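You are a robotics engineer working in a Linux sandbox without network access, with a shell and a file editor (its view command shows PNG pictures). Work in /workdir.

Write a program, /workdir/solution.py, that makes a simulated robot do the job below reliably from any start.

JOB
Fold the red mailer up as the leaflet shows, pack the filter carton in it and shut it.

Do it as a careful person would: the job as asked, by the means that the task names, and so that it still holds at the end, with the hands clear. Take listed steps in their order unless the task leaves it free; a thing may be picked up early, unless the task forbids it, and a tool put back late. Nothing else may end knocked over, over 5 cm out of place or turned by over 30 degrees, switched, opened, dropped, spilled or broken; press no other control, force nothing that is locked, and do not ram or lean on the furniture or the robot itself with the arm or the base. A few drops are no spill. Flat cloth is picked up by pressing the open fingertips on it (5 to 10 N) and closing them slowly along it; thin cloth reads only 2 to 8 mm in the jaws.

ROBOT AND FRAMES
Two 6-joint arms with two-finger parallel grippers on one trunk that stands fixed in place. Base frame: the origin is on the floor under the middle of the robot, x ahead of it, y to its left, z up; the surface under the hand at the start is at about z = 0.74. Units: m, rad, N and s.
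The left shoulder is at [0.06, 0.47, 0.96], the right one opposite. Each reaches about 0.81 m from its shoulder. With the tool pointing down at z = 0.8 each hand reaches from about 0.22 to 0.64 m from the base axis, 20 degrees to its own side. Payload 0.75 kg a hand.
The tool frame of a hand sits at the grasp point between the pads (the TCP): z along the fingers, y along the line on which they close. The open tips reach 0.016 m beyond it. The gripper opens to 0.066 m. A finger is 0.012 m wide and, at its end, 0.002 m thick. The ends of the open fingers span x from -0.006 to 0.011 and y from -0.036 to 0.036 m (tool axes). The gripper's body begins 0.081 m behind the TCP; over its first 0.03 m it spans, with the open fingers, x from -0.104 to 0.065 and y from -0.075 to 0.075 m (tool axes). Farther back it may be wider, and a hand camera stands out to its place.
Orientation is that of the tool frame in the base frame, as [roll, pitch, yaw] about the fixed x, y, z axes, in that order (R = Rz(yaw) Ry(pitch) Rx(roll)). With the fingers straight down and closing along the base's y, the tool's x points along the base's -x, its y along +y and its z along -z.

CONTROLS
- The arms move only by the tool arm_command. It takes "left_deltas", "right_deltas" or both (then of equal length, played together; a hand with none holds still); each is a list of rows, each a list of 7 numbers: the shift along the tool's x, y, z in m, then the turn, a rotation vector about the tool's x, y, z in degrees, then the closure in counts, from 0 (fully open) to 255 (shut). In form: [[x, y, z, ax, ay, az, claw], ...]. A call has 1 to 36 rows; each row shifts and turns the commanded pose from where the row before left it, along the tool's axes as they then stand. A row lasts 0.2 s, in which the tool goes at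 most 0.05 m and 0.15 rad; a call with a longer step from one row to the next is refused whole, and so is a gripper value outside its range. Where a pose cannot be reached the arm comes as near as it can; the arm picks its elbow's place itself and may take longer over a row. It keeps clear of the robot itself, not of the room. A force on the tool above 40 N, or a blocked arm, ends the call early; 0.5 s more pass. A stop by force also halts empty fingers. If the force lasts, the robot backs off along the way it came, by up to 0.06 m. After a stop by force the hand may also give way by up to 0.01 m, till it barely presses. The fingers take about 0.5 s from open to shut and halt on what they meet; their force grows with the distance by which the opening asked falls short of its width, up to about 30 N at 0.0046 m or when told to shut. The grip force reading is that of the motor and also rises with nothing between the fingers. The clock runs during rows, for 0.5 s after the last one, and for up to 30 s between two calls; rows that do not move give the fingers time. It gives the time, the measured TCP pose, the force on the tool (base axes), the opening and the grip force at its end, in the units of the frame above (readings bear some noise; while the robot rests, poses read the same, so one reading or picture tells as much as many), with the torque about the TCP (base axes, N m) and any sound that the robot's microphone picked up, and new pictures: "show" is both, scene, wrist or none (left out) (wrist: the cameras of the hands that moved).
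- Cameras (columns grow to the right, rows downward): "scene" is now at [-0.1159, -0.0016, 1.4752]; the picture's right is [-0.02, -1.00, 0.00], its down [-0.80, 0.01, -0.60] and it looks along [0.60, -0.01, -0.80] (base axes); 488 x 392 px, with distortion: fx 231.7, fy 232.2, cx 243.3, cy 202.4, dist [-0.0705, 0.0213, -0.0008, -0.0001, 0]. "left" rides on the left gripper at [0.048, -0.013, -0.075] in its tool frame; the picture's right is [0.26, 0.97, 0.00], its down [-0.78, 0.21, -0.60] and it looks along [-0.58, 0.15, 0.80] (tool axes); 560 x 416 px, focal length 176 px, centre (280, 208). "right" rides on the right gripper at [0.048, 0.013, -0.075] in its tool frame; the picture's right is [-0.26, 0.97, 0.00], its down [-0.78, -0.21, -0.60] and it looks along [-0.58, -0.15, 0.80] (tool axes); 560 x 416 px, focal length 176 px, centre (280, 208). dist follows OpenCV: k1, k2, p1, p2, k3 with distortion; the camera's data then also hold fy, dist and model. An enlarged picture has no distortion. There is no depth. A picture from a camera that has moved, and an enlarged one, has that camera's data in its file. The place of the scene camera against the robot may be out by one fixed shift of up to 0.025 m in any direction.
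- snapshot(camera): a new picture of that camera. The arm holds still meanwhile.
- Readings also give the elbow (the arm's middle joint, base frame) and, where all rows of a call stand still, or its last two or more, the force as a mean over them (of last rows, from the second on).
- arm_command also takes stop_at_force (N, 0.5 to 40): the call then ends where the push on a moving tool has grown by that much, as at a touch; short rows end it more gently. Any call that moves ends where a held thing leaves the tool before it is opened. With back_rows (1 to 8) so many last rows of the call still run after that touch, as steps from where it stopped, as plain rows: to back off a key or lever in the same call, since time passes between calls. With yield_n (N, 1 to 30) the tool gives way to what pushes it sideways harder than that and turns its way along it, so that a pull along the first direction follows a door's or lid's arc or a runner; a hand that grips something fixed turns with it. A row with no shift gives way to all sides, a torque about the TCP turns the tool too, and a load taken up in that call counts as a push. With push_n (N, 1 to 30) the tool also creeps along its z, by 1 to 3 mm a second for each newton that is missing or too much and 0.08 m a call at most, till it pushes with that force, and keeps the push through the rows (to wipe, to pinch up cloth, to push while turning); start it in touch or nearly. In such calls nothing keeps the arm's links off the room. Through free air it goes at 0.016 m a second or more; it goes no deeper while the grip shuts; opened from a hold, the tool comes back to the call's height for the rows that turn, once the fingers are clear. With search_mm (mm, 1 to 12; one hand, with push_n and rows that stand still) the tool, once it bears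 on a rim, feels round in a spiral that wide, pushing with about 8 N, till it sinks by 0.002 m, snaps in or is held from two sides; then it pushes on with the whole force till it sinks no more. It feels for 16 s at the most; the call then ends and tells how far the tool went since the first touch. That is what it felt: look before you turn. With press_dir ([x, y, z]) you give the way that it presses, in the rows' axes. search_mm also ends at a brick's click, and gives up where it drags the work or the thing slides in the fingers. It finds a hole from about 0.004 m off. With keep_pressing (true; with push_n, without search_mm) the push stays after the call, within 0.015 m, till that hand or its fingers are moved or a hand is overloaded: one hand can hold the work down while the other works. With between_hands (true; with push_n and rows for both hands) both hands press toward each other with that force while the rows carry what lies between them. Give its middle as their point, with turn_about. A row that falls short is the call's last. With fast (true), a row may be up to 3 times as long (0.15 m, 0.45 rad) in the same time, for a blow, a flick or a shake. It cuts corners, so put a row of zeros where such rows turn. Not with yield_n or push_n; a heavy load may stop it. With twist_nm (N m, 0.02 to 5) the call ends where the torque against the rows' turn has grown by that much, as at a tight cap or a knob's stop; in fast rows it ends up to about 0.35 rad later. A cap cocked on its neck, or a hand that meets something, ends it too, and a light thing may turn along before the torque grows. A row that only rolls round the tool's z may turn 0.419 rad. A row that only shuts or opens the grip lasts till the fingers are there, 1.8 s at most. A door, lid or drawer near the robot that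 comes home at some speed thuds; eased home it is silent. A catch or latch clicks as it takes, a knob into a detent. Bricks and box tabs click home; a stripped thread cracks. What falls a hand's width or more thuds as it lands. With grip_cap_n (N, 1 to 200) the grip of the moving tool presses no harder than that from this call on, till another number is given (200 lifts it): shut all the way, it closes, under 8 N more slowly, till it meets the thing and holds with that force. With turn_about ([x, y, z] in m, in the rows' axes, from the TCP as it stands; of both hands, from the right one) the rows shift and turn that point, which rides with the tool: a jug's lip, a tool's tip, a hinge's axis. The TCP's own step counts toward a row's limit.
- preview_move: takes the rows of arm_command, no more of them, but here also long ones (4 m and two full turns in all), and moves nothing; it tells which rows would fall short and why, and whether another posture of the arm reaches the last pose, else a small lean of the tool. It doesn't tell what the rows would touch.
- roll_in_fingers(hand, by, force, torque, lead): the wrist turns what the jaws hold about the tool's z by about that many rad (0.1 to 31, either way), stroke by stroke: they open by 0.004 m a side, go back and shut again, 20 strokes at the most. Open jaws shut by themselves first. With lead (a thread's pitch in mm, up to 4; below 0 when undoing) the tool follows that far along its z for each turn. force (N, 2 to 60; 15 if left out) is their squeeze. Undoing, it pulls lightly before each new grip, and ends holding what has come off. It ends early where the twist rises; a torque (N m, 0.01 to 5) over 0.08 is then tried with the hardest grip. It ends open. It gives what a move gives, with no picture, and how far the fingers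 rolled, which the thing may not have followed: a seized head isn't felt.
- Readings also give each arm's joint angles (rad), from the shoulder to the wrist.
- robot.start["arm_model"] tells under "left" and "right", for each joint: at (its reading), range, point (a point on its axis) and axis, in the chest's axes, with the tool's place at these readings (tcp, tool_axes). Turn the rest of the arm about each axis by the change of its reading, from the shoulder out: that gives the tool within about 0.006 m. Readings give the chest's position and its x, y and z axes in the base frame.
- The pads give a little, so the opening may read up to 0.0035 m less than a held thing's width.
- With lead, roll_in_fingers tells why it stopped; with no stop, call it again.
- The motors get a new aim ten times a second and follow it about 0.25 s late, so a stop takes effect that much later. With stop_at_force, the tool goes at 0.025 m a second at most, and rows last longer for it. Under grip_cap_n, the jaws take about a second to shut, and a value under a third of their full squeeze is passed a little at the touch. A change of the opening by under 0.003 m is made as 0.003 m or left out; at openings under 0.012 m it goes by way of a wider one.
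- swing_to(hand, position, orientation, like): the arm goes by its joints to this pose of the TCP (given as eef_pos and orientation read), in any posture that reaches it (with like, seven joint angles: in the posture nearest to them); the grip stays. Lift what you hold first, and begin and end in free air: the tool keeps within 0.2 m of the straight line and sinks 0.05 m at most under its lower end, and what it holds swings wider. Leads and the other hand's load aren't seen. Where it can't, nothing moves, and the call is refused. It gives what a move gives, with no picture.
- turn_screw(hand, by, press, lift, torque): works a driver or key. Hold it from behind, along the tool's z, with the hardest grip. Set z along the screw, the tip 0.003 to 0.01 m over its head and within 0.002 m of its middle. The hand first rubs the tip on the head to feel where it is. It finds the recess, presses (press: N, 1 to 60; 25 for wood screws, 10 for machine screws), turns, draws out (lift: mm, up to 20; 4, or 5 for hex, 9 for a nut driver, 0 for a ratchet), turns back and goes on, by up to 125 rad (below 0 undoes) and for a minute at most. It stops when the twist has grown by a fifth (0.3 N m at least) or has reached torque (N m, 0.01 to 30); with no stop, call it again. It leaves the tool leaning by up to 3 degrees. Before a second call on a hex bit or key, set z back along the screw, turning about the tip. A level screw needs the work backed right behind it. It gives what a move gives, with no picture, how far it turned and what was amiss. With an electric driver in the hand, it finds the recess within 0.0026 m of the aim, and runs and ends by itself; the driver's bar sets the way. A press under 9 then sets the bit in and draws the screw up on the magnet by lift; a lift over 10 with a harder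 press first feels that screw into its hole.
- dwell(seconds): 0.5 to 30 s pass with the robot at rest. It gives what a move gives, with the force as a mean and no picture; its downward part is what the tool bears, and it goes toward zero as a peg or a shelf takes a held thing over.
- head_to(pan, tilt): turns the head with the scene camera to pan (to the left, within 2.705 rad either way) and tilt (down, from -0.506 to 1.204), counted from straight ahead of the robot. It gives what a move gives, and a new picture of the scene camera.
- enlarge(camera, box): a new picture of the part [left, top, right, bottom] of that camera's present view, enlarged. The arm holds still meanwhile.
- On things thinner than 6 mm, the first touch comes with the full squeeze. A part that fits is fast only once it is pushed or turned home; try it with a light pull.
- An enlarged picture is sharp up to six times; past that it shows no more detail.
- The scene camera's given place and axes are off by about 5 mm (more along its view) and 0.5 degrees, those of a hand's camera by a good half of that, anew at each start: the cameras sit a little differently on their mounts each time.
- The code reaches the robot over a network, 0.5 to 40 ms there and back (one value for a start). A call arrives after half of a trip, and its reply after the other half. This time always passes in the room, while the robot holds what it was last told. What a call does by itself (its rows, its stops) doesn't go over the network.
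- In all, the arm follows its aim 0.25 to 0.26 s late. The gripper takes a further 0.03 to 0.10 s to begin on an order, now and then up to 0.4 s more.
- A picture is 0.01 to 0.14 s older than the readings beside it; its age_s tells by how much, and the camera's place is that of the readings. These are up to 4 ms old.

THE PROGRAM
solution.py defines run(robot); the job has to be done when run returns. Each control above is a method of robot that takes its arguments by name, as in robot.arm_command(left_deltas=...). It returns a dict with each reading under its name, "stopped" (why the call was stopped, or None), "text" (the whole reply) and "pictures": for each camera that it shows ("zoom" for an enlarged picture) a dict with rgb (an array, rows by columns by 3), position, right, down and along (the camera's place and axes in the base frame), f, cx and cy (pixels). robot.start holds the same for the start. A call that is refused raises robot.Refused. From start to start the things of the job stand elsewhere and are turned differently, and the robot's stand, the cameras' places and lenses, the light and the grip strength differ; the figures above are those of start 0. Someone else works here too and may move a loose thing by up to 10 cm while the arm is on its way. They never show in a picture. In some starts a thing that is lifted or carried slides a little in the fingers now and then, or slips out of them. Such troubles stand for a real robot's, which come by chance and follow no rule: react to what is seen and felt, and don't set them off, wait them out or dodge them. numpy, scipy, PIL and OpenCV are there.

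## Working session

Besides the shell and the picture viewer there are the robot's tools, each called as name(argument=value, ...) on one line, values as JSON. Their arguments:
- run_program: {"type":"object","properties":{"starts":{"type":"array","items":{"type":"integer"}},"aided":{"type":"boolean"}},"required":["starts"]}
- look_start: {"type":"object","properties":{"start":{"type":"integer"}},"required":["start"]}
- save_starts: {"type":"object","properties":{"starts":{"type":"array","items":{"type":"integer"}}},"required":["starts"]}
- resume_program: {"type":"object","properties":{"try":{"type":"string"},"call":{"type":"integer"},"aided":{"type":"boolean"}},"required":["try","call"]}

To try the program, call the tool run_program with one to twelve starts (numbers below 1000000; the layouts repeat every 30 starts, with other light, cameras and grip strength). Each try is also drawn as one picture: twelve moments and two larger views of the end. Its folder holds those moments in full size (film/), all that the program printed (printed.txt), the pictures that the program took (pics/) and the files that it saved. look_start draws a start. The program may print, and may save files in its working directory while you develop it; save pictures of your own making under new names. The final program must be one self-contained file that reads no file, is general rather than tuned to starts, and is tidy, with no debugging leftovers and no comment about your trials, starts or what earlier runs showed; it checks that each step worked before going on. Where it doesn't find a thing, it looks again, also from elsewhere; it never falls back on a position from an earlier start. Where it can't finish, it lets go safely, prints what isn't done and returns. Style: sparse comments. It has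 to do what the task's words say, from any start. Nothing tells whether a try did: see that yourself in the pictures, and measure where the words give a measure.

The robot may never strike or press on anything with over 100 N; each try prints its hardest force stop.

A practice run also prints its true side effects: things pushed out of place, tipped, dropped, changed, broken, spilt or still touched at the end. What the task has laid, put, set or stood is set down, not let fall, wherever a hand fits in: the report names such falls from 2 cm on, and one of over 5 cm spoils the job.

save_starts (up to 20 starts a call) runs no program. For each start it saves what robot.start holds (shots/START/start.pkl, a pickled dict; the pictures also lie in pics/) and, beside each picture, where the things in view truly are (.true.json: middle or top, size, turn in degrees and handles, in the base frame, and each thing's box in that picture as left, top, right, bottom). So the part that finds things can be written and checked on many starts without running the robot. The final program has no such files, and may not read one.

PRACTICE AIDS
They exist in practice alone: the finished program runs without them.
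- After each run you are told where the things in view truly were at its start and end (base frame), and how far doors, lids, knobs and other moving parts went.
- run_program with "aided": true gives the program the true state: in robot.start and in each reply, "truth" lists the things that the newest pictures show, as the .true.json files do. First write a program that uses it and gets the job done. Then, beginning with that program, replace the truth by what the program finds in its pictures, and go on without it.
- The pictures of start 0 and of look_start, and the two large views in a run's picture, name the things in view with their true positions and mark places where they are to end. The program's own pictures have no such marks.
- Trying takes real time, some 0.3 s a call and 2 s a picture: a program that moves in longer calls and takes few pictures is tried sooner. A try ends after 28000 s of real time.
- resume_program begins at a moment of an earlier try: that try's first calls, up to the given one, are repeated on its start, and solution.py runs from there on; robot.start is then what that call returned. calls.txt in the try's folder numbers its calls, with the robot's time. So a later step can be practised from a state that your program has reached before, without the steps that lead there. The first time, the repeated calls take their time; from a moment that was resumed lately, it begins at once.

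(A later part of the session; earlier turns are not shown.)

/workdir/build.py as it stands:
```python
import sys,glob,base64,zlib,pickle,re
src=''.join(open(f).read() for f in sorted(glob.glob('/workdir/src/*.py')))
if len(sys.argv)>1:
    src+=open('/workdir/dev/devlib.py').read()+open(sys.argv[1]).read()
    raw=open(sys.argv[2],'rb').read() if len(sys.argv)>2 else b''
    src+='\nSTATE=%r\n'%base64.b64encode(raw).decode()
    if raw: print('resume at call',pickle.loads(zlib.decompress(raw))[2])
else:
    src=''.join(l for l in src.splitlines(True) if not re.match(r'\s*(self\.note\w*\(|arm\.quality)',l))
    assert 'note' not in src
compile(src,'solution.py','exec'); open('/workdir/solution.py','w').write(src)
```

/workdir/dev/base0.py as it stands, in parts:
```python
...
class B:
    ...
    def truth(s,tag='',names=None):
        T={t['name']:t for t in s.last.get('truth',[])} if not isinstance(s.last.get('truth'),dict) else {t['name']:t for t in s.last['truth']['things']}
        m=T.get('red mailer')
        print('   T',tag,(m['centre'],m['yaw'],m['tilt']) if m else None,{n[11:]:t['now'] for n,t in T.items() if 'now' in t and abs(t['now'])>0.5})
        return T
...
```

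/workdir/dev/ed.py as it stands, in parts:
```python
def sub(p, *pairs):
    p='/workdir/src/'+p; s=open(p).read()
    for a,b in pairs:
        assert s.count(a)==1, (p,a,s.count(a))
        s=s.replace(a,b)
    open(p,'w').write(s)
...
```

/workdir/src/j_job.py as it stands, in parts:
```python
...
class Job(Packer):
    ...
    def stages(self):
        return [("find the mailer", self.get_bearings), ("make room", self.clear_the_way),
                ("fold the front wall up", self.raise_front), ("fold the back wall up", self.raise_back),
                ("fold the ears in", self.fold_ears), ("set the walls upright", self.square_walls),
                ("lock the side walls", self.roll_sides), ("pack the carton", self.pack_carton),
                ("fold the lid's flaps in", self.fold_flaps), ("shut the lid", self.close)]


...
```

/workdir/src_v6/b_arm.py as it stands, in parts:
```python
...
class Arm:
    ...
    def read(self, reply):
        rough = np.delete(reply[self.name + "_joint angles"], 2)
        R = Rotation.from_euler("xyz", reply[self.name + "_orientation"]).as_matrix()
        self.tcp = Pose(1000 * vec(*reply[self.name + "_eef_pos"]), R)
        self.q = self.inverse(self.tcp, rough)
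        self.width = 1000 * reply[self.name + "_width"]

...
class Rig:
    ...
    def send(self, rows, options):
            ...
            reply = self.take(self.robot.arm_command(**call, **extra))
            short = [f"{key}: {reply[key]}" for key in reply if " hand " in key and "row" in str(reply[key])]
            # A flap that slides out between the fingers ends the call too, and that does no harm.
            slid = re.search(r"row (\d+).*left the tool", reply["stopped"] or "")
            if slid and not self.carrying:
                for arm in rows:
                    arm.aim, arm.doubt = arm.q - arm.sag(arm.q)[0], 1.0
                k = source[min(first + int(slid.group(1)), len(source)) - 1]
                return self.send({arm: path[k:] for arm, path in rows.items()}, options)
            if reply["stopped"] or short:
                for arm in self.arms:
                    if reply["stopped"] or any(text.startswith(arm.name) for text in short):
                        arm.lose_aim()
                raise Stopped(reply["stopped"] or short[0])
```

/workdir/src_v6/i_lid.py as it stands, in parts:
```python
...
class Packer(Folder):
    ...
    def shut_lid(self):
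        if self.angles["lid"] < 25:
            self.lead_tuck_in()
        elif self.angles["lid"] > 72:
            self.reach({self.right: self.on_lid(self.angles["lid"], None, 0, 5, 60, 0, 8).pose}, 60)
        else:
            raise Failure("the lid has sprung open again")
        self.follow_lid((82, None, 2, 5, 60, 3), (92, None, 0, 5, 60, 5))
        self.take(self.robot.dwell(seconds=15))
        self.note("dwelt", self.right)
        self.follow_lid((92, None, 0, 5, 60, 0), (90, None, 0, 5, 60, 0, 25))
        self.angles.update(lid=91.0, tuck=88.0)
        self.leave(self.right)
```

```bash
cd /workdir && python3 build.py && cmp solution.py clean_v6.py && echo restored
```

```text
restored
```

```bash
cd /workdir && grep -h "left the tool" runs/06*/log.txt | cut -c1-200 | sed 's/[0-9]\+/N/g' | sort | uniq -c | sort -rn | head -3; grep -h "KEY" runs/067*/log.txt | cut -c1-160 | sed 's/[0-9]\+/N/g' | sort | uniq -c | sort -rn | head; awk '/== to pack/{f=1} f' runs/067_start73/log.txt | head -16 | cut -c1-200; grep -A22 "== to shut" runs/067_start73/log.txt | tail -9 | cut -c1-200
```

```text
     11    STOPPED N stopped in row N (right hand): the held thing left the tool; t [N.N N.N N.N] [N.N -N.N N.N]
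      9    STOPPED N stopped in row N (left hand): the held thing left the tool; th [N.N  N.N N.N] [ N.N -N.N  N.N]
      3    STOPPED N stopped in row N (left hand): the held thing left the tool; th [N.N N.N N.N] [ N.N -N.N  N.N]
     24    KEY N heard click
[308] == to pack the carton  | d[-0.1 -1. ] 1 z1 t0 
[309] carton in the box 0.38 [ 47.  -21.1   2.7] 77 []  | d[-0.1 -1. ] 1 z1 t0 
[311] CARTON [ 525.4 -275.5] 90 s2.04 h0.71 off[ 0.7 -1.6] 1.2
[311] grips [79. 58. 59. 72.]  | d[-0.1 -1. ] 1 z1 t0 
[313] CARTON [ 525.2 -275.5] 90 s0.00 h0.79 off[ 0.7 -1.8] 1.1
[315] took r [294.2 113.3  11.9] err[ 2.8 -1.4 -3.1] rot[-0.4 -0.1  0. ] F[ 1.4 -3.   2. ] w49.0 | d[-0.1 -1. ] 1 z1 t0 
   JUMP 316 filter carton [0.523, -0.273, 0.754] 91.0 -> [0.525, -0.272, 0.772] 91.0 0 hands [[0.2962, 0.3094, 0.9549], [0.5214, -0.2688, 0.7854]]
   JUMP 317 filter carton [0.525, -0.272, 0.772] 91.0 -> [0.436, -0.26, 0.776] 2.0 14 hands [[0.2962, 0.3094, 0.9549], [0.4312, -0.2489, 0.7905]]
   JUMP 318 filter carton [0.436, -0.26, 0.776] 2.0 -> [0.363, 0.015, 0.845] 2.0 14 hands [[0.2962, 0.3094, 0.9549], [0.3581, 0.0261, 0.8601]]
[318] over r [ -0.2 -36.6 102.3] err[-0.2 -0.9  1.4] rot[-0.3  0.2 -0. ] F[ 6.4 -3.4  0.4] w49.0 | d[-0.1 -1. ] 1 z1 t0 
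   JUMP 320 filter carton [0.363, 0.016, 0.845] 2.0 -> [0.38, 0.017, 0.811] 2.0 14 hands [[0.2962, 0.3094, 0.9549], [0.3751, 0.0275, 0.827]]
[320] entering r [ -0.7 -19.3  69.2] err[-0.7 -0.3 -0.7] rot[ 0.   0.1 -0.3] F[ 5.7 -2.9  0.8] w49.0 | d[-0.1 -1. ] 1 z1 t0 
   JUMP 321 filter carton [0.38, 0.017, 0.811] 2.0 -> [0.399, 0.018, 0.776] 2.0 14 hands [[0.2961, 0.3094, 0.9549], [0.3938, 0.0295, 0.7913]]
[322] down r [-3.   3.  25.6] err[-3.   1.3  2.3] rot[0.2 0.6 0.1] F[-1.5 -0.2  1.7] w49.0 | d[-0.1  0. ] 1 z2 t0 lid=-1
[326] t749 SEEN [399.1  10.6] -88 h0.90 front=89 back=88 tuck=15 Louter=90 Lwing=8 Router=90 | off[-0.5 -0.1] 0.2 
[327] carton in the box 2.04 [-4.7 10.2  2.7] 88 []  | d[-0.5 -0.1] 0 z1 t0 
[383] lid (74, None, 5, 5, 60, 3) r [  0.2 -38.8  74.1] err[0.2 3.7 0.2] rot[0.4 0.1 0. ] F[ 5.4 -2.8  3.6] w59.8 | d[ 3.  -7.6] 0 z1 t0 lid=68
[385] lid (82, None, 2, 5, 60, 3) r [ -0.1 -41.5  66.6] err[-0.1  3.4  0.4] rot[0.2 0.1 0.1] F[ 5.8 -3.1  2. ] w59.8 | d[ 3.  -7.6] 0 z1 t0 lid=78 tuck=100
[386] lid (92, None, 0, 5, 60, 5) r [  0.5 -44.3  54.5] err[ 0.5  1.8 -0.8] rot[ 0.1  0.  -0.2] F[ 5.1 -2.8  4.1] w59.6 | d[ 3.  -8.6] 0 z1 t0 lid=91 tuck=88
[387] dwelt r [  0.3 -44.   54.5] err[ 0.3  2.1 -0.8] rot[-0.1 -0.  -0.3] F[ 2.7 -1.8  6.5] w59.5 | d[ 3.  -8.6] 0 z1 t0 
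[388] lid (92, None, 0, 5, 60, 0) r [  0.3 -44.   54.5] err[ 0.3  2.1 -0.8] rot[-0.1 -0.  -0.3] F[ 4.6 -1.5  3.9] w59.4 | d[ 3.  -8.6] 0 z1 t0 
[389] lid (90, None, 0, 5, 60, 0, 25) r [ -0.1 -44.4  82.9] err[-0.1  1.6  0.2] rot[-0.2  0.3 -0.1] F[ 0.7 -0.4 -3. ] w59.6 | d[ 3.  -8.6] 0 z1 t0 
[393] t951 SEEN [385.9   7.5] -90 h0.91 front=89 back=92 lid=91 tuck=87 Louter=90 Lwing=90 Router=90 Rwing=91 | off[ 0.3 -1. ] 0.8 
== checkpoint 9 at call 393, t=950.6
done: calls 393 real 1338
```

```bash
cd /workdir && python3 - <<'E'
exec(open('dev/ed.py').read())
sub('b_arm.py',("""                return self.send({arm: path[k:] for arm, path in rows.items()}, options)
""","""                return self.send({arm: path[k:] for arm, path in rows.items()}, options)
            if slid:
                self.carrying = None
"""))
sub('i_lid.py',("(92, None, 0, 5, 60, 5))","(93, None, 0, 5, 60, 7))"))
E
cat > dev/x42.py <<'E'
import os
def inject(b, nth, part):
    spy = b.robot; real = spy.robot; count = [0]
    class Wrap:
        Refused = real.Refused
        def __getattr__(s, name):
            if name != 'arm_command': return getattr(real, name)
            def call(**kw):
                if b.carrying: count[0] += 1
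                if not b.carrying or count[0] != nth: return real.arm_command(**kw)
                rows = kw['right_deltas']; k = max(1, round(len(rows) * part))
                real.arm_command(right_deltas=rows[:k] + [[0] * 6 + [0.0]] * 4); spy.n += 1
                r = dict(real.arm_command(right_deltas=[[0] * 6 + [0.0]] * 2)); count[0] += 1
                r['stopped'] = f'stopped in row {k} (right hand): the held thing left the tool; INJECTED'
                log('INJECT', k, len(rows), [(t['centre'], t['yaw'], t['tilt']) for t in r['truth'] if t['name'] == 'filter carton'])
                return r
            return call
    spy.robot = Wrap()
def experiment(b):
    inject(b, *CASE)
    stages(b, 7, 7)
    c = b.robot.truth['filter carton']; log('END', c['centre'], c['yaw'], c['tilt'])
E
cat > dev/inj.sh <<'E'
#!/bin/bash
cd /workdir; (echo "CASE = ($1, $2)"; cat dev/x42.py) > /tmp/inj.py; ./x.sh /tmp/inj.py runs/067_start73/ck_c308.pkl
E
chmod +x dev/inj.sh; dev/inj.sh 3 0.25
```

```text
resume at call 308
```

resume_program(try="067_start73", call=308, aided=true)

```text
start 73: the program ran to its end; ended at 774 s after 35 calls; force stops 0; side effects: none; picture: runs/072_start73/film.png
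truly, at the start (base frame, m): red mailer middle [0.401, -0.014, 0.741], turned 135.0 degrees; filter carton middle [0.397, -0.32, 0.754], turned 63.0 degrees; red mailer inside top [0.398, -0.017, 0.743], turned 135.0 degrees; red mailer right outer wall middle [0.319, 0.067, 0.741], turned to -0.0 degrees (shut 90.0, open 0.0); red mailer right wall top middle [0.298, 0.088, 0.741], turned to -0.0 degrees (shut 90.0, open 0.0); red mailer right front ear middle [0.378, 0.116, 0.741], turned to -0.0 degrees (shut 90.0, open 0.0); red mailer right inner wall middle [0.277, 0.108, 0.741], turned to -0.0 degrees (shut 90.0, open 0.0); red mailer right back ear middle [0.271, 0.007, 0.741], turned to 0.0 degrees (shut 90.0, open 0.0); red mailer front wall middle [0.455, 0.042, 0.741], turned to 0.0 degrees (shut 90.0, open 0.0); red mailer back wall middle [0.346, -0.07, 0.741], turned to -0.0 degrees (shut 90.0, open 0.0); red mailer right lid wing middle [0.224, -0.057, 0.741], turned to -0.0 degrees (shut 90.0, open 0.0); red mailer lid middle [0.293, -0.124, 0.741], turned to -0.0 degrees (shut 90.0, open 0.0); red mailer left outer wall middle [0.483, -0.095, 0.741], turned to -0.0 degrees (shut 90.0, open 0.0); red mailer left front ear middle [0.531, -0.034, 0.741], turned to -0.0 degrees (shut 90.0, open 0.0); red mailer left back ear middle [0.424, -0.144, 0.741], turned to 0.0 degrees (shut 90.0, open 0.0); red mailer left lid wing middle [0.361, -0.192, 0.741], turned to 0.0 degrees (shut 90.0, open 0.0)
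truly, at the end (base frame, m): red mailer middle [0.393, 0.015, 0.741], turned -87.0 degrees; filter carton middle [0.403, 0.017, 0.757], turned 2.0 degrees; red mailer inside top [0.397, 0.016, 0.743], turned -87.0 degrees; red mailer left lid wing middle [0.441, 0.114, 0.845], turned to 7.6 degrees (shut 90.0, open 0.0); red mailer left wall top middle [0.389, 0.101, 0.795], turned to 83.8 degrees (shut 90.0, open 0.0); red mailer left front ear middle [0.36, 0.099, 0.767], turned to 89.4 degrees (shut 90.0, open 0.0); red mailer right lid wing middle [0.453, -0.078, 0.845], turned to 0.3 degrees (shut 90.0, open 0.0); red mailer left outer wall middle [0.389, 0.104, 0.768], turned to 89.5 degrees (shut 90.0, open 0.0); red mailer right wall top middle [0.398, -0.07, 0.795], turned to 83.7 degrees (shut 90.0, open 0.0); red mailer left inner wall middle [0.389, 0.097, 0.77], turned to 95.4 degrees (shut 90.0, open 0.0); red mailer right front ear middle [0.368, -0.071, 0.767], turned to 89.4 degrees (shut 90.0, open 0.0); red mailer left back ear middle [0.419, 0.102, 0.767], turned to 89.4 degrees (shut 90.0, open 0.0); red mailer right outer wall middle [0.398, -0.073, 0.768], turned to 89.5 degrees (shut 90.0, open 0.0); red mailer right inner wall middle [0.397, -0.066, 0.77], turned to 95.4 degrees (shut 90.0, open 0.0); hair towel middle [0.476, 0.476, 0.763], its own corners [[0.456, 0.467, 0.745], [0.582, 0.379, 0.748], [0.567, 0.56, 0.745], [0.365, 0.612, 0.745]], 33% lying open; red mailer right back ear middle [0.427, -0.068, 0.767], turned to 89.4 degrees (shut 90.0, open 0.0)
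truly, parts that move: red mailer right outer wall turns from 90 (shut) to 0 (open) degrees: -0 at the start, -0.3 to 90.4 on the way, 89.5 at the end; red mailer right wall top turns from 90 (shut) to 0 (open) degrees: -0 at the start, -0 to 98.3 on the way, 83.7 at the end; red mailer right front ear turns from 90 (shut) to 0 (open) degrees: -0 at the start, -12.2 to 142.6 on the way, 89.4 at the end; red mailer right inner wall turns from 90 (shut) to 0 (open) degrees: -0 at the start, -0 to 108.5 on the way, 95.4 at the end; red mailer right back ear turns from 90 (shut) to 0 (open) degrees: 0 at the start, -15.7 to 140.8 on the way, 89.4 at the end; red mailer front wall turns from 90 (shut) to 0 (open) degrees: 0 at the start, 0 to 140.5 on the way, 89.1 at the end; red mailer back wall turns from 90 (shut) to 0 (open) degrees: -0 at the start, -0.1 to 143.5 on the way, 89 at the end; red mailer right lid wing turns from 90 (shut) to 0 (open) degrees: -0 at the start, -0 to 0.4 on the way, 0.3 at the end
Broke off trying to pack the carton: stopped in row 4 (right hand): the held thing left the tool; INJECTED
stages done; robot s 771.2
```

```bash
cd /workdir && d=$(ls -d runs/* | tail -1); echo $d; grep -v "JUMP\|grips" $d/log.txt | cut -c1-190 | head -60
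```

```text
runs/072_start73
#### stage 7 pack the carton
[309] carton in the box 0.38 [ 47.  -21.1   2.7] 77 []  | d[-0.1 -1. ] 1 z1 t0 
[309] == to pack the carton  | d[-0.1 -1. ] 1 z1 t0 
[310] carton in the box 0.39 [ 47.  -21.1   2.7] 77 []  | d[-0.1 -1. ] 1 z1 t0 
[312] CARTON [ 525.4 -275.5] 90 s2.04 h0.70 off[ 0.7 -1.6] 1.2
[314] CARTON [ 525.2 -275.5] 90 s0.00 h0.77 off[ 0.7 -1.8] 1.2
[316] took r [293.3 113.6  12.8] err[ 2.  -1.2 -2.2] rot[-0.  -0.1  0.2] F[ 1.2 -5.2  2.7] w49.0 | d[-0.1 -1. ] 1 z1 t0 
INJECT 4 16 [([0.4, -0.195, 0.754], 2.0, 0)]
   STOPPED 320 stopped in row 4 (right hand): the held thing left the tool; I [296.1 309.4 954.9] [ 387.1 -173.9  792.8]
[320] stopped: stopped in row 4 (right hand): the held thing left the tool; INJECTED  | d[-0.1 -1. ] 1 z1 t0 
[323] t744 SEEN [403.8  13. ] -89 h0.95 front=90 back=89 tuck=15 Louter=90 Lwing=8 Router=90 | off[-0.1 -0.9] 0.7 
[324] carton in the box 0.38 [ 47.1 -18.6   2.7] 71 []  | d[-0.1 -0.9] 1 z1 t0 
[324] == to pack the carton  | d[-0.1 -0.9] 1 z1 t0 
[325] carton in the box 0.38 [ 47.1 -18.6   2.7] 71 []  | d[-0.1 -0.9] 1 z1 t0 
[327] CARTON [ 403.6 -198.3] 2 s2.03 h0.62 off[ 0.4 -0.6] 0.2
[329] CARTON [ 403.8 -198.8] 2 s0.00 h0.55 off[ 0.2 -0. ] -0.1
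[331] took r [212.4  -7.6  12.2] err[ 1.2 -2.4 -2.8] rot[-0.4 -0.1 -0.3] F[ 1.6 -0.8  2.6] w49.0 | d[-0.1 -0.9] 1 z1 t0 
[334] over r [ -0.  -36.4 101.6] err[-0.  -0.6  0.7] rot[-0.2 -0.   0.2] F[ 6.6 -3.2  0.5] w49.0 | d[-0.1 -0.9] 1 z1 t0 
[336] entering r [  0.2 -17.4  70.6] err[0.2 1.5 0.7] rot[-0.1 -0.  -0.2] F[ 6.5 -3.6  0.2] w49.0 | d[-0.1 -0.9] 1 z1 t0 
[338] down r [-0.6  3.3 25.2] err[-0.6  1.6  1.9] rot[ 0.4  0.3 -0.1] F[ 5.9 -3.2  2.6] w49.0 | d[-0.1  0.1] 1 z2 t0 lid=-1
[342] t771 SEEN [397.9  11.7] -88 h0.90 front=89 back=88 tuck=15 Louter=90 Lwing=8 Router=90 | off[ 0.5 -1. ] 0.6 
[343] carton in the box 2.02 [-2.2  7.6  2.7] 88 []  | d[ 0.5 -1. ] 1 z1 t0 
== checkpoint 7 at call 343, t=771.2
END [0.403, 0.017, 0.757] 2.0 0
done: calls 343 real 76
```

```bash
cd /workdir && dev/inj.sh 3 0.56
```

```text
resume at call 308
```

resume_program(try="067_start73", call=308, aided=true)

```text
start 73: the program ran to its end; ended at 839 s after 70 calls; force stops 0; side effects: none; picture: runs/073_start73/film.png
truly, at the start (base frame, m): red mailer middle [0.401, -0.014, 0.741], turned 135.0 degrees; filter carton middle [0.397, -0.32, 0.754], turned 63.0 degrees; red mailer inside top [0.398, -0.017, 0.743], turned 135.0 degrees; red mailer right outer wall middle [0.319, 0.067, 0.741], turned to -0.0 degrees (shut 90.0, open 0.0); red mailer right wall top middle [0.298, 0.088, 0.741], turned to -0.0 degrees (shut 90.0, open 0.0); red mailer right front ear middle [0.378, 0.116, 0.741], turned to -0.0 degrees (shut 90.0, open 0.0); red mailer right inner wall middle [0.277, 0.108, 0.741], turned to -0.0 degrees (shut 90.0, open 0.0); red mailer right back ear middle [0.271, 0.007, 0.741], turned to 0.0 degrees (shut 90.0, open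 0.0); red mailer front wall middle [0.455, 0.042, 0.741], turned to 0.0 degrees (shut 90.0, open 0.0); red mailer back wall middle [0.346, -0.07, 0.741], turned to -0.0 degrees (shut 90.0, open 0.0); red mailer right lid wing middle [0.224, -0.057, 0.741], turned to -0.0 degrees (shut 90.0, open 0.0); red mailer lid middle [0.293, -0.124, 0.741], turned to -0.0 degrees (shut 90.0, open 0.0); red mailer left outer wall middle [0.483, -0.095, 0.741], turned to -0.0 degrees (shut 90.0, open 0.0); red mailer left front ear middle [0.531, -0.034, 0.741], turned to -0.0 degrees (shut 90.0, open 0.0); red mailer left back ear middle [0.424, -0.144, 0.741], turned to 0.0 degrees (shut 90.0, open 0.0); red mailer left lid wing middle [0.361, -0.192, 0.741], turned to 0.0 degrees (shut 90.0, open 0.0)
truly, at the end (base frame, m): red mailer middle [0.398, 0.018, 0.741], turned -90.0 degrees; filter carton middle [0.407, 0.02, 0.757], turned 0.0 degrees; red mailer inside top [0.402, 0.018, 0.743], turned -90.0 degrees; red mailer left lid wing middle [0.45, 0.114, 0.845], turned to 7.6 degrees (shut 90.0, open 0.0); red mailer left wall top middle [0.398, 0.103, 0.795], turned to 83.8 degrees (shut 90.0, open 0.0); red mailer right lid wing middle [0.453, -0.078, 0.845], turned to 0.3 degrees (shut 90.0, open 0.0); red mailer left outer wall middle [0.397, 0.106, 0.768], turned to 89.5 degrees (shut 90.0, open 0.0); red mailer left inner wall middle [0.398, 0.099, 0.77], turned to 95.4 degrees (shut 90.0, open 0.0); red mailer right wall top middle [0.399, -0.068, 0.795], turned to 83.7 degrees (shut 90.0, open 0.0); red mailer right front ear middle [0.369, -0.068, 0.767], turned to 89.4 degrees (shut 90.0, open 0.0); red mailer right outer wall middle [0.399, -0.071, 0.768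], turned to 89.5 degrees (shut 90.0, open 0.0); red mailer right inner wall middle [0.399, -0.064, 0.77], turned to 95.4 degrees (shut 90.0, open 0.0); hair towel middle [0.476, 0.476, 0.763], its own corners [[0.456, 0.467, 0.745], [0.582, 0.379, 0.748], [0.567, 0.56, 0.745], [0.365, 0.612, 0.745]], 33% lying open; red mailer right back ear middle [0.428, -0.067, 0.767], turned to 89.4 degrees (shut 90.0, open 0.0); red mailer tuck flap middle [0.45, 0.018, 0.916], turned to 15.1 degrees (shut 90.0, open 0.0); red mailer lid middle [0.453, 0.018, 0.844], turned to -1.4 degrees (shut 90.0, open 0.0)
truly, parts that move: red mailer right outer wall turns from 90 (shut) to 0 (open) degrees: -0 at the start, -0 to 89.5 on the way, 89.5 at the end; red mailer right wall top turns from 90 (shut) to 0 (open) degrees: -0 at the start, -0 to 83.7 on the way, 83.7 at the end; red mailer right front ear turns from 90 (shut) to 0 (open) degrees: -0 at the start, -0 to 89.4 on the way, 89.4 at the end; red mailer right inner wall turns from 90 (shut) to 0 (open) degrees: -0 at the start, -0 to 95.5 on the way, 95.4 at the end; red mailer right back ear turns from 90 (shut) to 0 (open) degrees: 0 at the start, 0 to 89.4 on the way, 89.4 at the end; red mailer front wall turns from 90 (shut) to 0 (open) degrees: 0 at the start, 0 to 89.8 on the way, 89.1 at the end; red mailer back wall turns from 90 (shut) to 0 (open) degrees: -0 at the start, -0 to 89.3 on the way, 88.9 at the end; red mailer right lid wing turns from 90 (shut) to 0 (open) degrees: -0 at the start, -0 to 0.3 on the way, 0.3 at the end
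Broke off trying to pack the carton: stopped in row 9 (right hand): the held thing left the tool; INJECTED
stages done; robot s 836.1
```

```bash
cd /workdir && d=$(ls -d runs/* | tail -1); echo $d; awk '/INJECT/{f=1} f' $d/log.txt | grep -v "JUMP\|grips\|STOPPED" | cut -c1-150 | head -50; dev/inj.sh 3 0.8
```

```text
runs/073_start73
INJECT 9 16 [([0.376, -0.145, 0.754], 3.0, 0)]
[320] stopped: stopped in row 9 (right hand): the held thing left the tool; INJECTED  | d[-0.1 -1. ] 1 z1 t0 
[323] t745 SEEN [403.8  13. ] -89 h0.95 front=90 back=89 tuck=15 Louter=90 Lwing=8 Router=90 | off[-0.1 -0.9] 0.7 
[324] carton in the box 0.36 [-38.2 -29.1   2.7] -55 []  | d[-0.1 -0.9] 1 z1 t0 
[324] == to pack the carton  | d[-0.1 -0.9] 1 z1 t0 
[325] carton in the box 0.36 [-38.2 -29.1   2.7] -55 []  | d[-0.1 -0.9] 1 z1 t0 
[328] CARTON [ 379.9 -147.8] 2 s1.96 h0.54 off[-0. -1.] 0.7
[332] gripped l [-41.9 -54.1  30. ] err[-1.9 -2.4 -5.3] rot[-0.3  0.5 -0.1] F[-2.9 -1.7  0.5] w20.4 | d[-0.1 -0.9] 1 z1 t0 
[333] steered l [-110.1  -63.9   31.5] err[-1.6 -0.9 -3.8] rot[-0.4  0.5 -0. ] F[ 3.7  3.2 -0.2] w2.1 | d[-61.5 -14.5] -1 z2 t1 lid=0
[335] t760 SEEN [388.7  75.5] -90 h0.92 front=90 back=89 tuck=15 Louter=91 Lwing=8 Router=90 | off[ 0.3 -0.9] 0.2 
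[338] CARTON [ 379.8 -148. ] 2 s2.06 h0.78 off[ 0.2 -0.8] 1.2
[340] CARTON [ 380.1 -148.3] 2 s0.00 h0.59 off[-0.1 -0.5] 0.7
[342] took r [223.6 -10.1  13.5] err[ 0.1 -2.  -1.5] rot[-0.   0.   0.2] F[-0.1  0.4  4.6] w49.0 | d[ 0.3 -0.9] 0 z1 t0 
[347] down r [352.6 137.6  13.6] err[ 2.7 -0.  -1.4] rot[-0.1 -0.2  0.4] F[0.8 0.8 4.3] w49.0 | d[ 0.3 -0.9] 0 z1 t0 
[350] t790 SEEN [388.5  75.4] -90 h0.95 front=90 back=89 tuck=15 Louter=90 Lwing=8 Router=90 | off[ 0.3 -0.6] 0.3 
[351] carton in the box 0.40 [60.   5.3  2.7] 54 []  | d[ 0.3 -0.6] 0 z1 t0 
[355] gripped l [-41.8 -54.   32.7] err[-1.8 -2.5 -2.7] rot[-0.2  0.4 -0.2] F[-0.4 -0.2  1.4] w18.3 | d[ 0.3 -0.6] 0 z1 t0 
[356] steered l [ 24.2 -31.2  35.8] err[0.6 0.6 0.5] rot[-0.  0.  0.] F[-4.9 -3.6  0.2] w2.4 | d[60.2 19.8] 0 z2 t0 
[358] t802 SEEN [408.4  14.7] -90 h0.91 front=90 back=89 tuck=15 Louter=90 Lwing=8 Router=90 | off[ 0.5 -0.5] 1.0 
[359] == to pack the carton  | d[ 0.5 -0.5] 1 z1 t0 
[360] carton in the box 0.38 [ 60.  -15.1   2.7] 60 []  | d[ 0.5 -0.5] 1 z1 t0 
[362] CARTON [ 525.7 -277.2] 90 s2.02 h0.83 off[ 0.4 -1.3] 0.9
[364] CARTON [ 526.  -277.2] 90 s0.00 h0.77 off[ 0.4 -1.1] 0.9
[366] took r [293.6 117.1  14.1] err[ 1.7  0.1 -0.9] rot[-0.2  0.   0. ] F[ 1.  -1.9  4.4] w49.0 | d[ 0.5 -0.5] 1 z1 t0 
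[369] over r [  0.4 -36.5 101.8] err[ 0.4 -0.7  0.9] rot[-0.3  0.3  0. ] F[ 7.1 -3.5 -0.6] w49.0 | d[ 0.5 -0.5] 1 z1 t0 
[371] entering r [  0.5 -17.7  71.3] err[0.5 1.3 1.4] rot[-0.   0.1 -0.4] F[ 6.  -2.8  1.6] w49.0 | d[ 0.5 -0.5] 1 z1 t0 
[373] down r [-1.6  3.  25.6] err[-1.6  1.3  2.3] rot[0.1 0.5 0. ] F[ 2.5 -0.5  3.3] w49.0 | d[-0.5 -0.5] 1 z1 t0 lid=-2
[377] t836 SEEN [402.4  13.9] -90 h0.90 front=89 back=88 tuck=15 Louter=90 Lwing=9 Router=90 | off[-0.3 -0.5] 0.1 
[378] carton in the box 2.08 [-2.5 10.   2.7] 90 []  | d[-0.3 -0.5] 0 z1 t0 
== checkpoint 7 at call 378, t=836.1
END [0.407, 0.02, 0.757] 0.0 0
done: calls 378 real 180
resume at call 308
```

resume_program(try="067_start73", call=308, aided=true)

```text
start 73: the program ran to its end; ended at 915 s after 86 calls; force stops 0; side effects: none; picture: runs/074_start73/film.png
truly, at the start (base frame, m): red mailer middle [0.401, -0.014, 0.741], turned 135.0 degrees; filter carton middle [0.397, -0.32, 0.754], turned 63.0 degrees; red mailer inside top [0.398, -0.017, 0.743], turned 135.0 degrees; red mailer right outer wall middle [0.319, 0.067, 0.741], turned to -0.0 degrees (shut 90.0, open 0.0); red mailer right wall top middle [0.298, 0.088, 0.741], turned to -0.0 degrees (shut 90.0, open 0.0); red mailer right front ear middle [0.378, 0.116, 0.741], turned to -0.0 degrees (shut 90.0, open 0.0); red mailer right inner wall middle [0.277, 0.108, 0.741], turned to -0.0 degrees (shut 90.0, open 0.0); red mailer right back ear middle [0.271, 0.007, 0.741], turned to 0.0 degrees (shut 90.0, open 0.0); red mailer front wall middle [0.455, 0.042, 0.741], turned to 0.0 degrees (shut 90.0, open 0.0); red mailer back wall middle [0.346, -0.07, 0.741], turned to -0.0 degrees (shut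 90.0, open 0.0); red mailer right lid wing middle [0.224, -0.057, 0.741], turned to -0.0 degrees (shut 90.0, open 0.0); red mailer lid middle [0.293, -0.124, 0.741], turned to -0.0 degrees (shut 90.0, open 0.0); red mailer left outer wall middle [0.483, -0.095, 0.741], turned to -0.0 degrees (shut 90.0, open 0.0); red mailer left front ear middle [0.531, -0.034, 0.741], turned to -0.0 degrees (shut 90.0, open 0.0); red mailer left back ear middle [0.424, -0.144, 0.741], turned to 0.0 degrees (shut 90.0, open 0.0); red mailer left lid wing middle [0.361, -0.192, 0.741], turned to 0.0 degrees (shut 90.0, open 0.0)
truly, at the end (base frame, m): red mailer middle [0.402, 0.013, 0.741], turned -89.0 degrees; filter carton middle [0.363, -0.063, 0.81], turned -3.0 degrees; red mailer inside top [0.406, 0.013, 0.743], turned -89.0 degrees; red mailer left lid wing middle [0.449, 0.11, 0.845], turned to 7.5 degrees (shut 90.0, open 0.0); red mailer left wall top middle [0.4, 0.098, 0.795], turned to 83.8 degrees (shut 90.0, open 0.0); red mailer right lid wing middle [0.456, -0.082, 0.845], turned to 0.0 degrees (shut 90.0, open 0.0); red mailer right wall top middle [0.404, -0.072, 0.795], turned to 84.2 degrees (shut 90.0, open 0.0); red mailer left outer wall middle [0.4, 0.101, 0.768], turned to 89.5 degrees (shut 90.0, open 0.0); red mailer left inner wall middle [0.4, 0.094, 0.77], turned to 95.4 degrees (shut 90.0, open 0.0); red mailer right outer wall middle [0.404, -0.076, 0.768], turned to 89.5 degrees (shut 90.0, open 0.0); red mailer right inner wall middle [0.403, -0.068, 0.769], turned to 95.0 degrees (shut 90.0, open 0.0); hair towel middle [0.476, 0.476, 0.763], its own corners [[0.456, 0.467, 0.745], [0.582, 0.379, 0.748], [0.567, 0.56, 0.745], [0.365, 0.612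, 0.745]], 33% lying open; red mailer right back ear middle [0.433, -0.072, 0.767], turned to 89.4 degrees (shut 90.0, open 0.0); red mailer tuck flap middle [0.448, 0.014, 0.916], turned to 15.1 degrees (shut 90.0, open 0.0); red mailer lid middle [0.454, 0.014, 0.844], turned to 0.4 degrees (shut 90.0, open 0.0); red mailer front wall middle [0.35, 0.012, 0.768], turned to 89.9 degrees (shut 90.0, open 0.0)
truly, parts that move: red mailer right outer wall turns from 90 (shut) to 0 (open) degrees: -0 at the start, -0 to 89.5 on the way, 89.5 at the end; red mailer right wall top turns from 90 (shut) to 0 (open) degrees: -0 at the start, -0 to 84.2 on the way, 84.2 at the end; red mailer right front ear turns from 90 (shut) to 0 (open) degrees: -0 at the start, -0 to -0 on the way, -0 at the end; red mailer right inner wall turns from 90 (shut) to 0 (open) degrees: -0 at the start, -0 to 95.5 on the way, 95 at the end; red mailer right back ear turns from 90 (shut) to 0 (open) degrees: 0 at the start, 0 to 89.4 on the way, 89.4 at the end; red mailer front wall turns from 90 (shut) to 0 (open) degrees: 0 at the start, 0 to 89.9 on the way, 89.9 at the end; red mailer back wall turns from 90 (shut) to 0 (open) degrees: -0 at the start, -0 to 89.6 on the way, 89.6 at the end; red mailer right lid wing turns from 90 (shut) to 0 (open) degrees: -0 at the start, -0.3 to 0.4 on the way, 0 at the end
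Broke off trying to pack the carton: stopped in row 13 (right hand): the held thing left the tool; INJECTED
GAVE UP 7 pack the carton the robot did not manage to pack the carton
```

```bash
cd /workdir && d=$(ls -d runs/* | tail -1); echo $d; awk '/INJECT/{f=1} f' $d/log.txt | grep -v "JUMP\|grips\|STOPPED" | cut -c1-150 | head -50; dev/inj.sh 3 1.0
```

```text
runs/074_start73
INJECT 13 16 [([0.368, -0.066, 0.811], 2.0, 3)]
[320] stopped: stopped in row 13 (right hand): the held thing left the tool; INJECTED  | d[-0.1 -1. ] 1 z1 t0 
[323] t745 SEEN [403.8  13.1] -89 h0.85 front=90 back=89 tuck=15 Louter=90 Lwing=8 Router=90 | off[-0.1 -0.9] 0.7 
[324] carton in the box 1.24 [60.1  3.6  2.7] 95 [1]  | d[-0.1 -0.9] 1 z1 t0 
[324] == to pack the carton  | d[-0.1 -0.9] 1 z1 t0 
[325] carton in the box 1.25 [60.1  3.6  2.7] 95 [1]  | d[-0.1 -0.9] 1 z1 t0 
[329] gripped l [-46.7 -50.7  31.3] err[ 3.3  1.1 -0. ] rot[-0.1 -0.5  0.3] F[-1.5 -0.6  1.5] w2.0 | d[-0.1  0.1] 1 z2 t0 
[332] nudged r [64.9  5.8 62. ] err[0.9 0.8 0. ] rot[-0.4 -0.  -0.2] F[ 3.9 -3.4  1.3] w0.0 | d[-0.1  0.1] 1 z1 t0 front=90
[337] t778 SEEN [404.7  12.7] -89 h0.85 front=90 back=89 tuck=15 Louter=90 Lwing=8 Router=90 | off[-0.5 -0.8] 0.7 
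[338] carton in the box 1.35 [60.   1.1  2.7] 89 [1]  | d[-0.5 -0.8] 1 z1 t0 
[338] == to pack the carton  | d[-0.5 -0.8] 1 z1 t0 
[339] carton in the box 1.35 [60.   1.1  2.7] 89 [1]  | d[-0.5 -0.8] 1 z1 t0 
[343] gripped l [-47.3 -51.   32.3] err[2.7 0.5 1. ] rot[ 0.3 -0.5 -0.1] F[-3.4 -1.8  1.9] w2.0 | d[0.5 0.2] 1 z2 t0 back=90
[346] nudged r [65.6  3.8 61.6] err[ 1.6 -1.2 -0.4] rot[-0.1  0.2 -0.3] F[ 3.6 -3.1  2.3] w0.0 | d[1.5 0.2] 1 z1 t0 lid=0
[351] t812 SEEN [405.4  11.6] -89 h0.82 front=90 back=89 tuck=15 Louter=90 Lwing=8 Router=90 | off[ 0.4 -0.4] 0.8 
[352] carton in the box 1.37 [60.  -1.3  2.7] 89 [1]  | d[ 0.4 -0.4] 1 z1 t0 
[352] == to pack the carton  | d[ 0.4 -0.4] 1 z1 t0 
[353] carton in the box 1.37 [60.  -1.3  2.7] 89 [1]  | d[ 0.4 -0.4] 1 z1 t0 
[357] gripped l [-47.3 -52.   32.5] err[ 2.7 -0.6  1.2] rot[ 0.3 -0.3 -0.2] F[-4.5 -2.5  1.7] w1.8 | d[ 0.4 -0.4] 1 z2 t0 
[360] nudged r [65.1  4.2 62.6] err[ 1.1 -0.8  0.6] rot[-0.3 -0.1 -0.1] F[ 5.  -2.3  1.9] w0.0 | d[ 0.4 -0.4] -0 z1 t0 
[365] t845 SEEN [405.4  11. ] -89 h0.84 front=90 back=89 tuck=15 Louter=90 Lwing=8 Router=90 | off[-0.1 -0.5] -0.0 
[366] carton in the box 1.38 [60.  -1.1  2.7] 89 [1]  | d[-0.1 -0.5] -0 z1 t0 
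[366] == to pack the carton  | d[-0.1 -0.5] -0 z1 t0 
[367] carton in the box 1.37 [60.  -1.1  2.7] 89 [1]  | d[-0.1 -0.5] -0 z1 t0 
[371] gripped l [-45.9 -52.3  32.2] err[ 4.1 -0.8  0.8] rot[ 0.2 -0.3 -0.4] F[-3.5 -2.8  0.6] w2.1 | d[-0.1 -1.5] 1 z2 t0 
[374] nudged r [65.1  4.7 62. ] err[ 1.1 -0.3 -0. ] rot[-0.4  0.1  0. ] F[ 4.5 -3.5  2.1] w0.0 | d[ 0.9 -0.5] -0 z1 t0 
[379] t879 SEEN [405.4  10.1] -89 h0.83 front=90 back=89 tuck=15 Louter=90 Lwing=8 Router=90 | off[-0.  -0.5] 0.3 
[380] carton in the box 1.41 [60.  -0.7  2.7] 89 [1]  | d[-0.  -0.5] 0 z1 t0 
[380] == to pack the carton  | d[-0.  -0.5] 0 z1 t0 
[381] carton in the box 1.41 [60.  -0.7  2.7] 89 [1]  | d[-0.  -0.5] 0 z1 t0 
[385] gripped l [-47.9 -51.6  32.4] err[ 2.1 -0.1  1. ] rot[ 0.1 -0.3 -0.2] F[-5.  -3.9  1. ] w2.0 | d[-0.  -0.5] 0 z2 t0 
[388] nudged r [65.2  5.9 62.2] err[1.2 0.9 0.2] rot[ 0.1 -0.  -0.2] F[ 4.1 -3.4  1.4] w0.0 | d[1.  0.5] 0 z1 t0 
[393] t912 SEEN [406.1   9.1] -89 h0.83 front=90 back=89 tuck=15 Louter=90 Lwing=8 Router=90 | off[-0.1 -0.1] 0.3 
[394] carton in the box 1.38 [60.  -0.8  2.7] 89 [1]  | d[-0.1 -0.1] 0 z1 t0 
GAVE UP the robot did not manage to pack the carton
== checkpoint fail at call 394, t=912.2
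END [0.363, -0.063, 0.81] -3.0 2
done: calls 394 real 313
resume at call 308
```

resume_program(try="067_start73", call=308, aided=true)

```text
start 73: the program ran to its end; ended at 749 s after 16 calls; force stops 0; side effects: parcel goods was dropped, not set down; filter carton was let fall 6 cm into its place; picture: runs/075_start73/film.png
truly, at the start (base frame, m): red mailer middle [0.401, -0.014, 0.741], turned 135.0 degrees; filter carton middle [0.397, -0.32, 0.754], turned 63.0 degrees; red mailer inside top [0.398, -0.017, 0.743], turned 135.0 degrees; red mailer right outer wall middle [0.319, 0.067, 0.741], turned to -0.0 degrees (shut 90.0, open 0.0); red mailer right wall top middle [0.298, 0.088, 0.741], turned to -0.0 degrees (shut 90.0, open 0.0); red mailer right front ear middle [0.378, 0.116, 0.741], turned to -0.0 degrees (shut 90.0, open 0.0); red mailer right inner wall middle [0.277, 0.108, 0.741], turned to -0.0 degrees (shut 90.0, open 0.0); red mailer right back ear middle [0.271, 0.007, 0.741], turned to 0.0 degrees (shut 90.0, open 0.0); red mailer front wall middle [0.455, 0.042, 0.741], turned to 0.0 degrees (shut 90.0, open 0.0); red mailer back wall middle [0.346, -0.07, 0.741], turned to -0.0 degrees (shut 90.0, open 0.0); red mailer right lid wing middle [0.224, -0.057, 0.741], turned to -0.0 degrees (shut 90.0, open 0.0); red mailer lid middle [0.293, -0.124, 0.741], turned to -0.0 degrees (shut 90.0, open 0.0); red mailer left outer wall middle [0.483, -0.095, 0.741], turned to -0.0 degrees (shut 90.0, open 0.0); red mailer left front ear middle [0.531, -0.034, 0.741], turned to -0.0 degrees (shut 90.0, open 0.0); red mailer left back ear middle [0.424, -0.144, 0.741], turned to 0.0 degrees (shut 90.0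, open 0.0); red mailer left lid wing middle [0.361, -0.192, 0.741], turned to 0.0 degrees (shut 90.0, open 0.0)
truly, at the end (base frame, m): red mailer middle [0.399, 0.017, 0.741], turned -88.0 degrees; filter carton middle [0.384, 0.011, 0.768], turned -179.0 degrees; red mailer inside top [0.403, 0.017, 0.743], turned -88.0 degrees; red mailer left lid wing middle [0.446, 0.114, 0.845], turned to 7.6 degrees (shut 90.0, open 0.0); red mailer left wall top middle [0.397, 0.102, 0.795], turned to 83.8 degrees (shut 90.0, open 0.0); red mailer left front ear middle [0.367, 0.101, 0.767], turned to 89.4 degrees (shut 90.0, open 0.0); red mailer right lid wing middle [0.455, -0.078, 0.845], turned to 0.3 degrees (shut 90.0, open 0.0); red mailer left outer wall middle [0.397, 0.105, 0.768], turned to 89.5 degrees (shut 90.0, open 0.0); red mailer left inner wall middle [0.397, 0.098, 0.77], turned to 95.4 degrees (shut 90.0, open 0.0); red mailer right wall top middle [0.402, -0.068, 0.795], turned to 83.7 degrees (shut 90.0, open 0.0); red mailer right front ear middle [0.373, -0.069, 0.767], turned to 89.4 degrees (shut 90.0, open 0.0); red mailer right outer wall middle [0.402, -0.072, 0.768], turned to 89.5 degrees (shut 90.0, open 0.0); hair towel middle [0.476, 0.476, 0.763], its own corners [[0.456, 0.467, 0.745], [0.582, 0.379, 0.748], [0.567, 0.56, 0.745], [0.365, 0.612, 0.745]], 33% lying open; red mailer right inner wall middle [0.402, -0.064, 0.77], turned to 95.5 degrees (shut 90.0, open 0.0); red mailer right back ear middle [0.431, -0.067, 0.767], turned to 89.4 degrees (shut 90.0, open 0.0); red mailer tuck flap middle [0.446, 0.018, 0.916], turned to 15.1 degrees (shut 90.0, open 0.0)
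truly, parts that move: red mailer right outer wall turns from 90 (shut) to 0 (open) degrees: -0 at the start, -0 to 89.5 on the way, 89.5 at the end; red mailer right wall top turns from 90 (shut) to 0 (open) degrees: -0 at the start, -0 to 83.7 on the way, 83.7 at the end; red mailer right front ear turns from 90 (shut) to 0 (open) degrees: -0 at the start, -0 to 89.4 on the way, 89.4 at the end; red mailer right inner wall turns from 90 (shut) to 0 (open) degrees: -0 at the start, -0 to 95.5 on the way, 95.5 at the end; red mailer right back ear turns from 90 (shut) to 0 (open) degrees: 0 at the start, 0 to 89.4 on the way, 89.4 at the end; red mailer front wall turns from 90 (shut) to 0 (open) degrees: 0 at the start, 0 to 89.3 on the way, 89.3 at the end; red mailer back wall turns from 90 (shut) to 0 (open) degrees: -0 at the start, -0 to 89.2 on the way, 89.2 at the end; red mailer right lid wing turns from 90 (shut) to 0 (open) degrees: -0 at the start, -0 to 0.3 on the way, 0.3 at the end
Broke off trying to pack the carton: stopped in row 16 (right hand): the held thing left the tool; INJECTED
stages done; robot s 746.5
```

```bash
cd /workdir && d=$(ls -d runs/* | tail -1); echo $d; awk '/INJECT/{f=1} f' $d/log.txt | grep -v "JUMP\|grips\|STOPPED" | cut -c1-150 | head -50
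```

```text
runs/075_start73
INJECT 16 16 [([0.384, 0.011, 0.768], -179.0, 90)]
[320] stopped: stopped in row 16 (right hand): the held thing left the tool; INJECTED  | d[-0.1 -1. ] 1 z1 t0 
[323] t746 SEEN [403.8  13. ] -89 h0.89 front=90 back=89 tuck=15 Louter=90 Lwing=8 Router=90 | off[-0.1 -0.9] 0.7 
[324] carton in the box 1.51 [7.6 4.8 2.7] -73 []  | d[-0.1 -0.9] 1 z1 t0 
== checkpoint 7 at call 324, t=746.5
END [0.384, 0.011, 0.768] -179.0 90
done: calls 324 real 34
```

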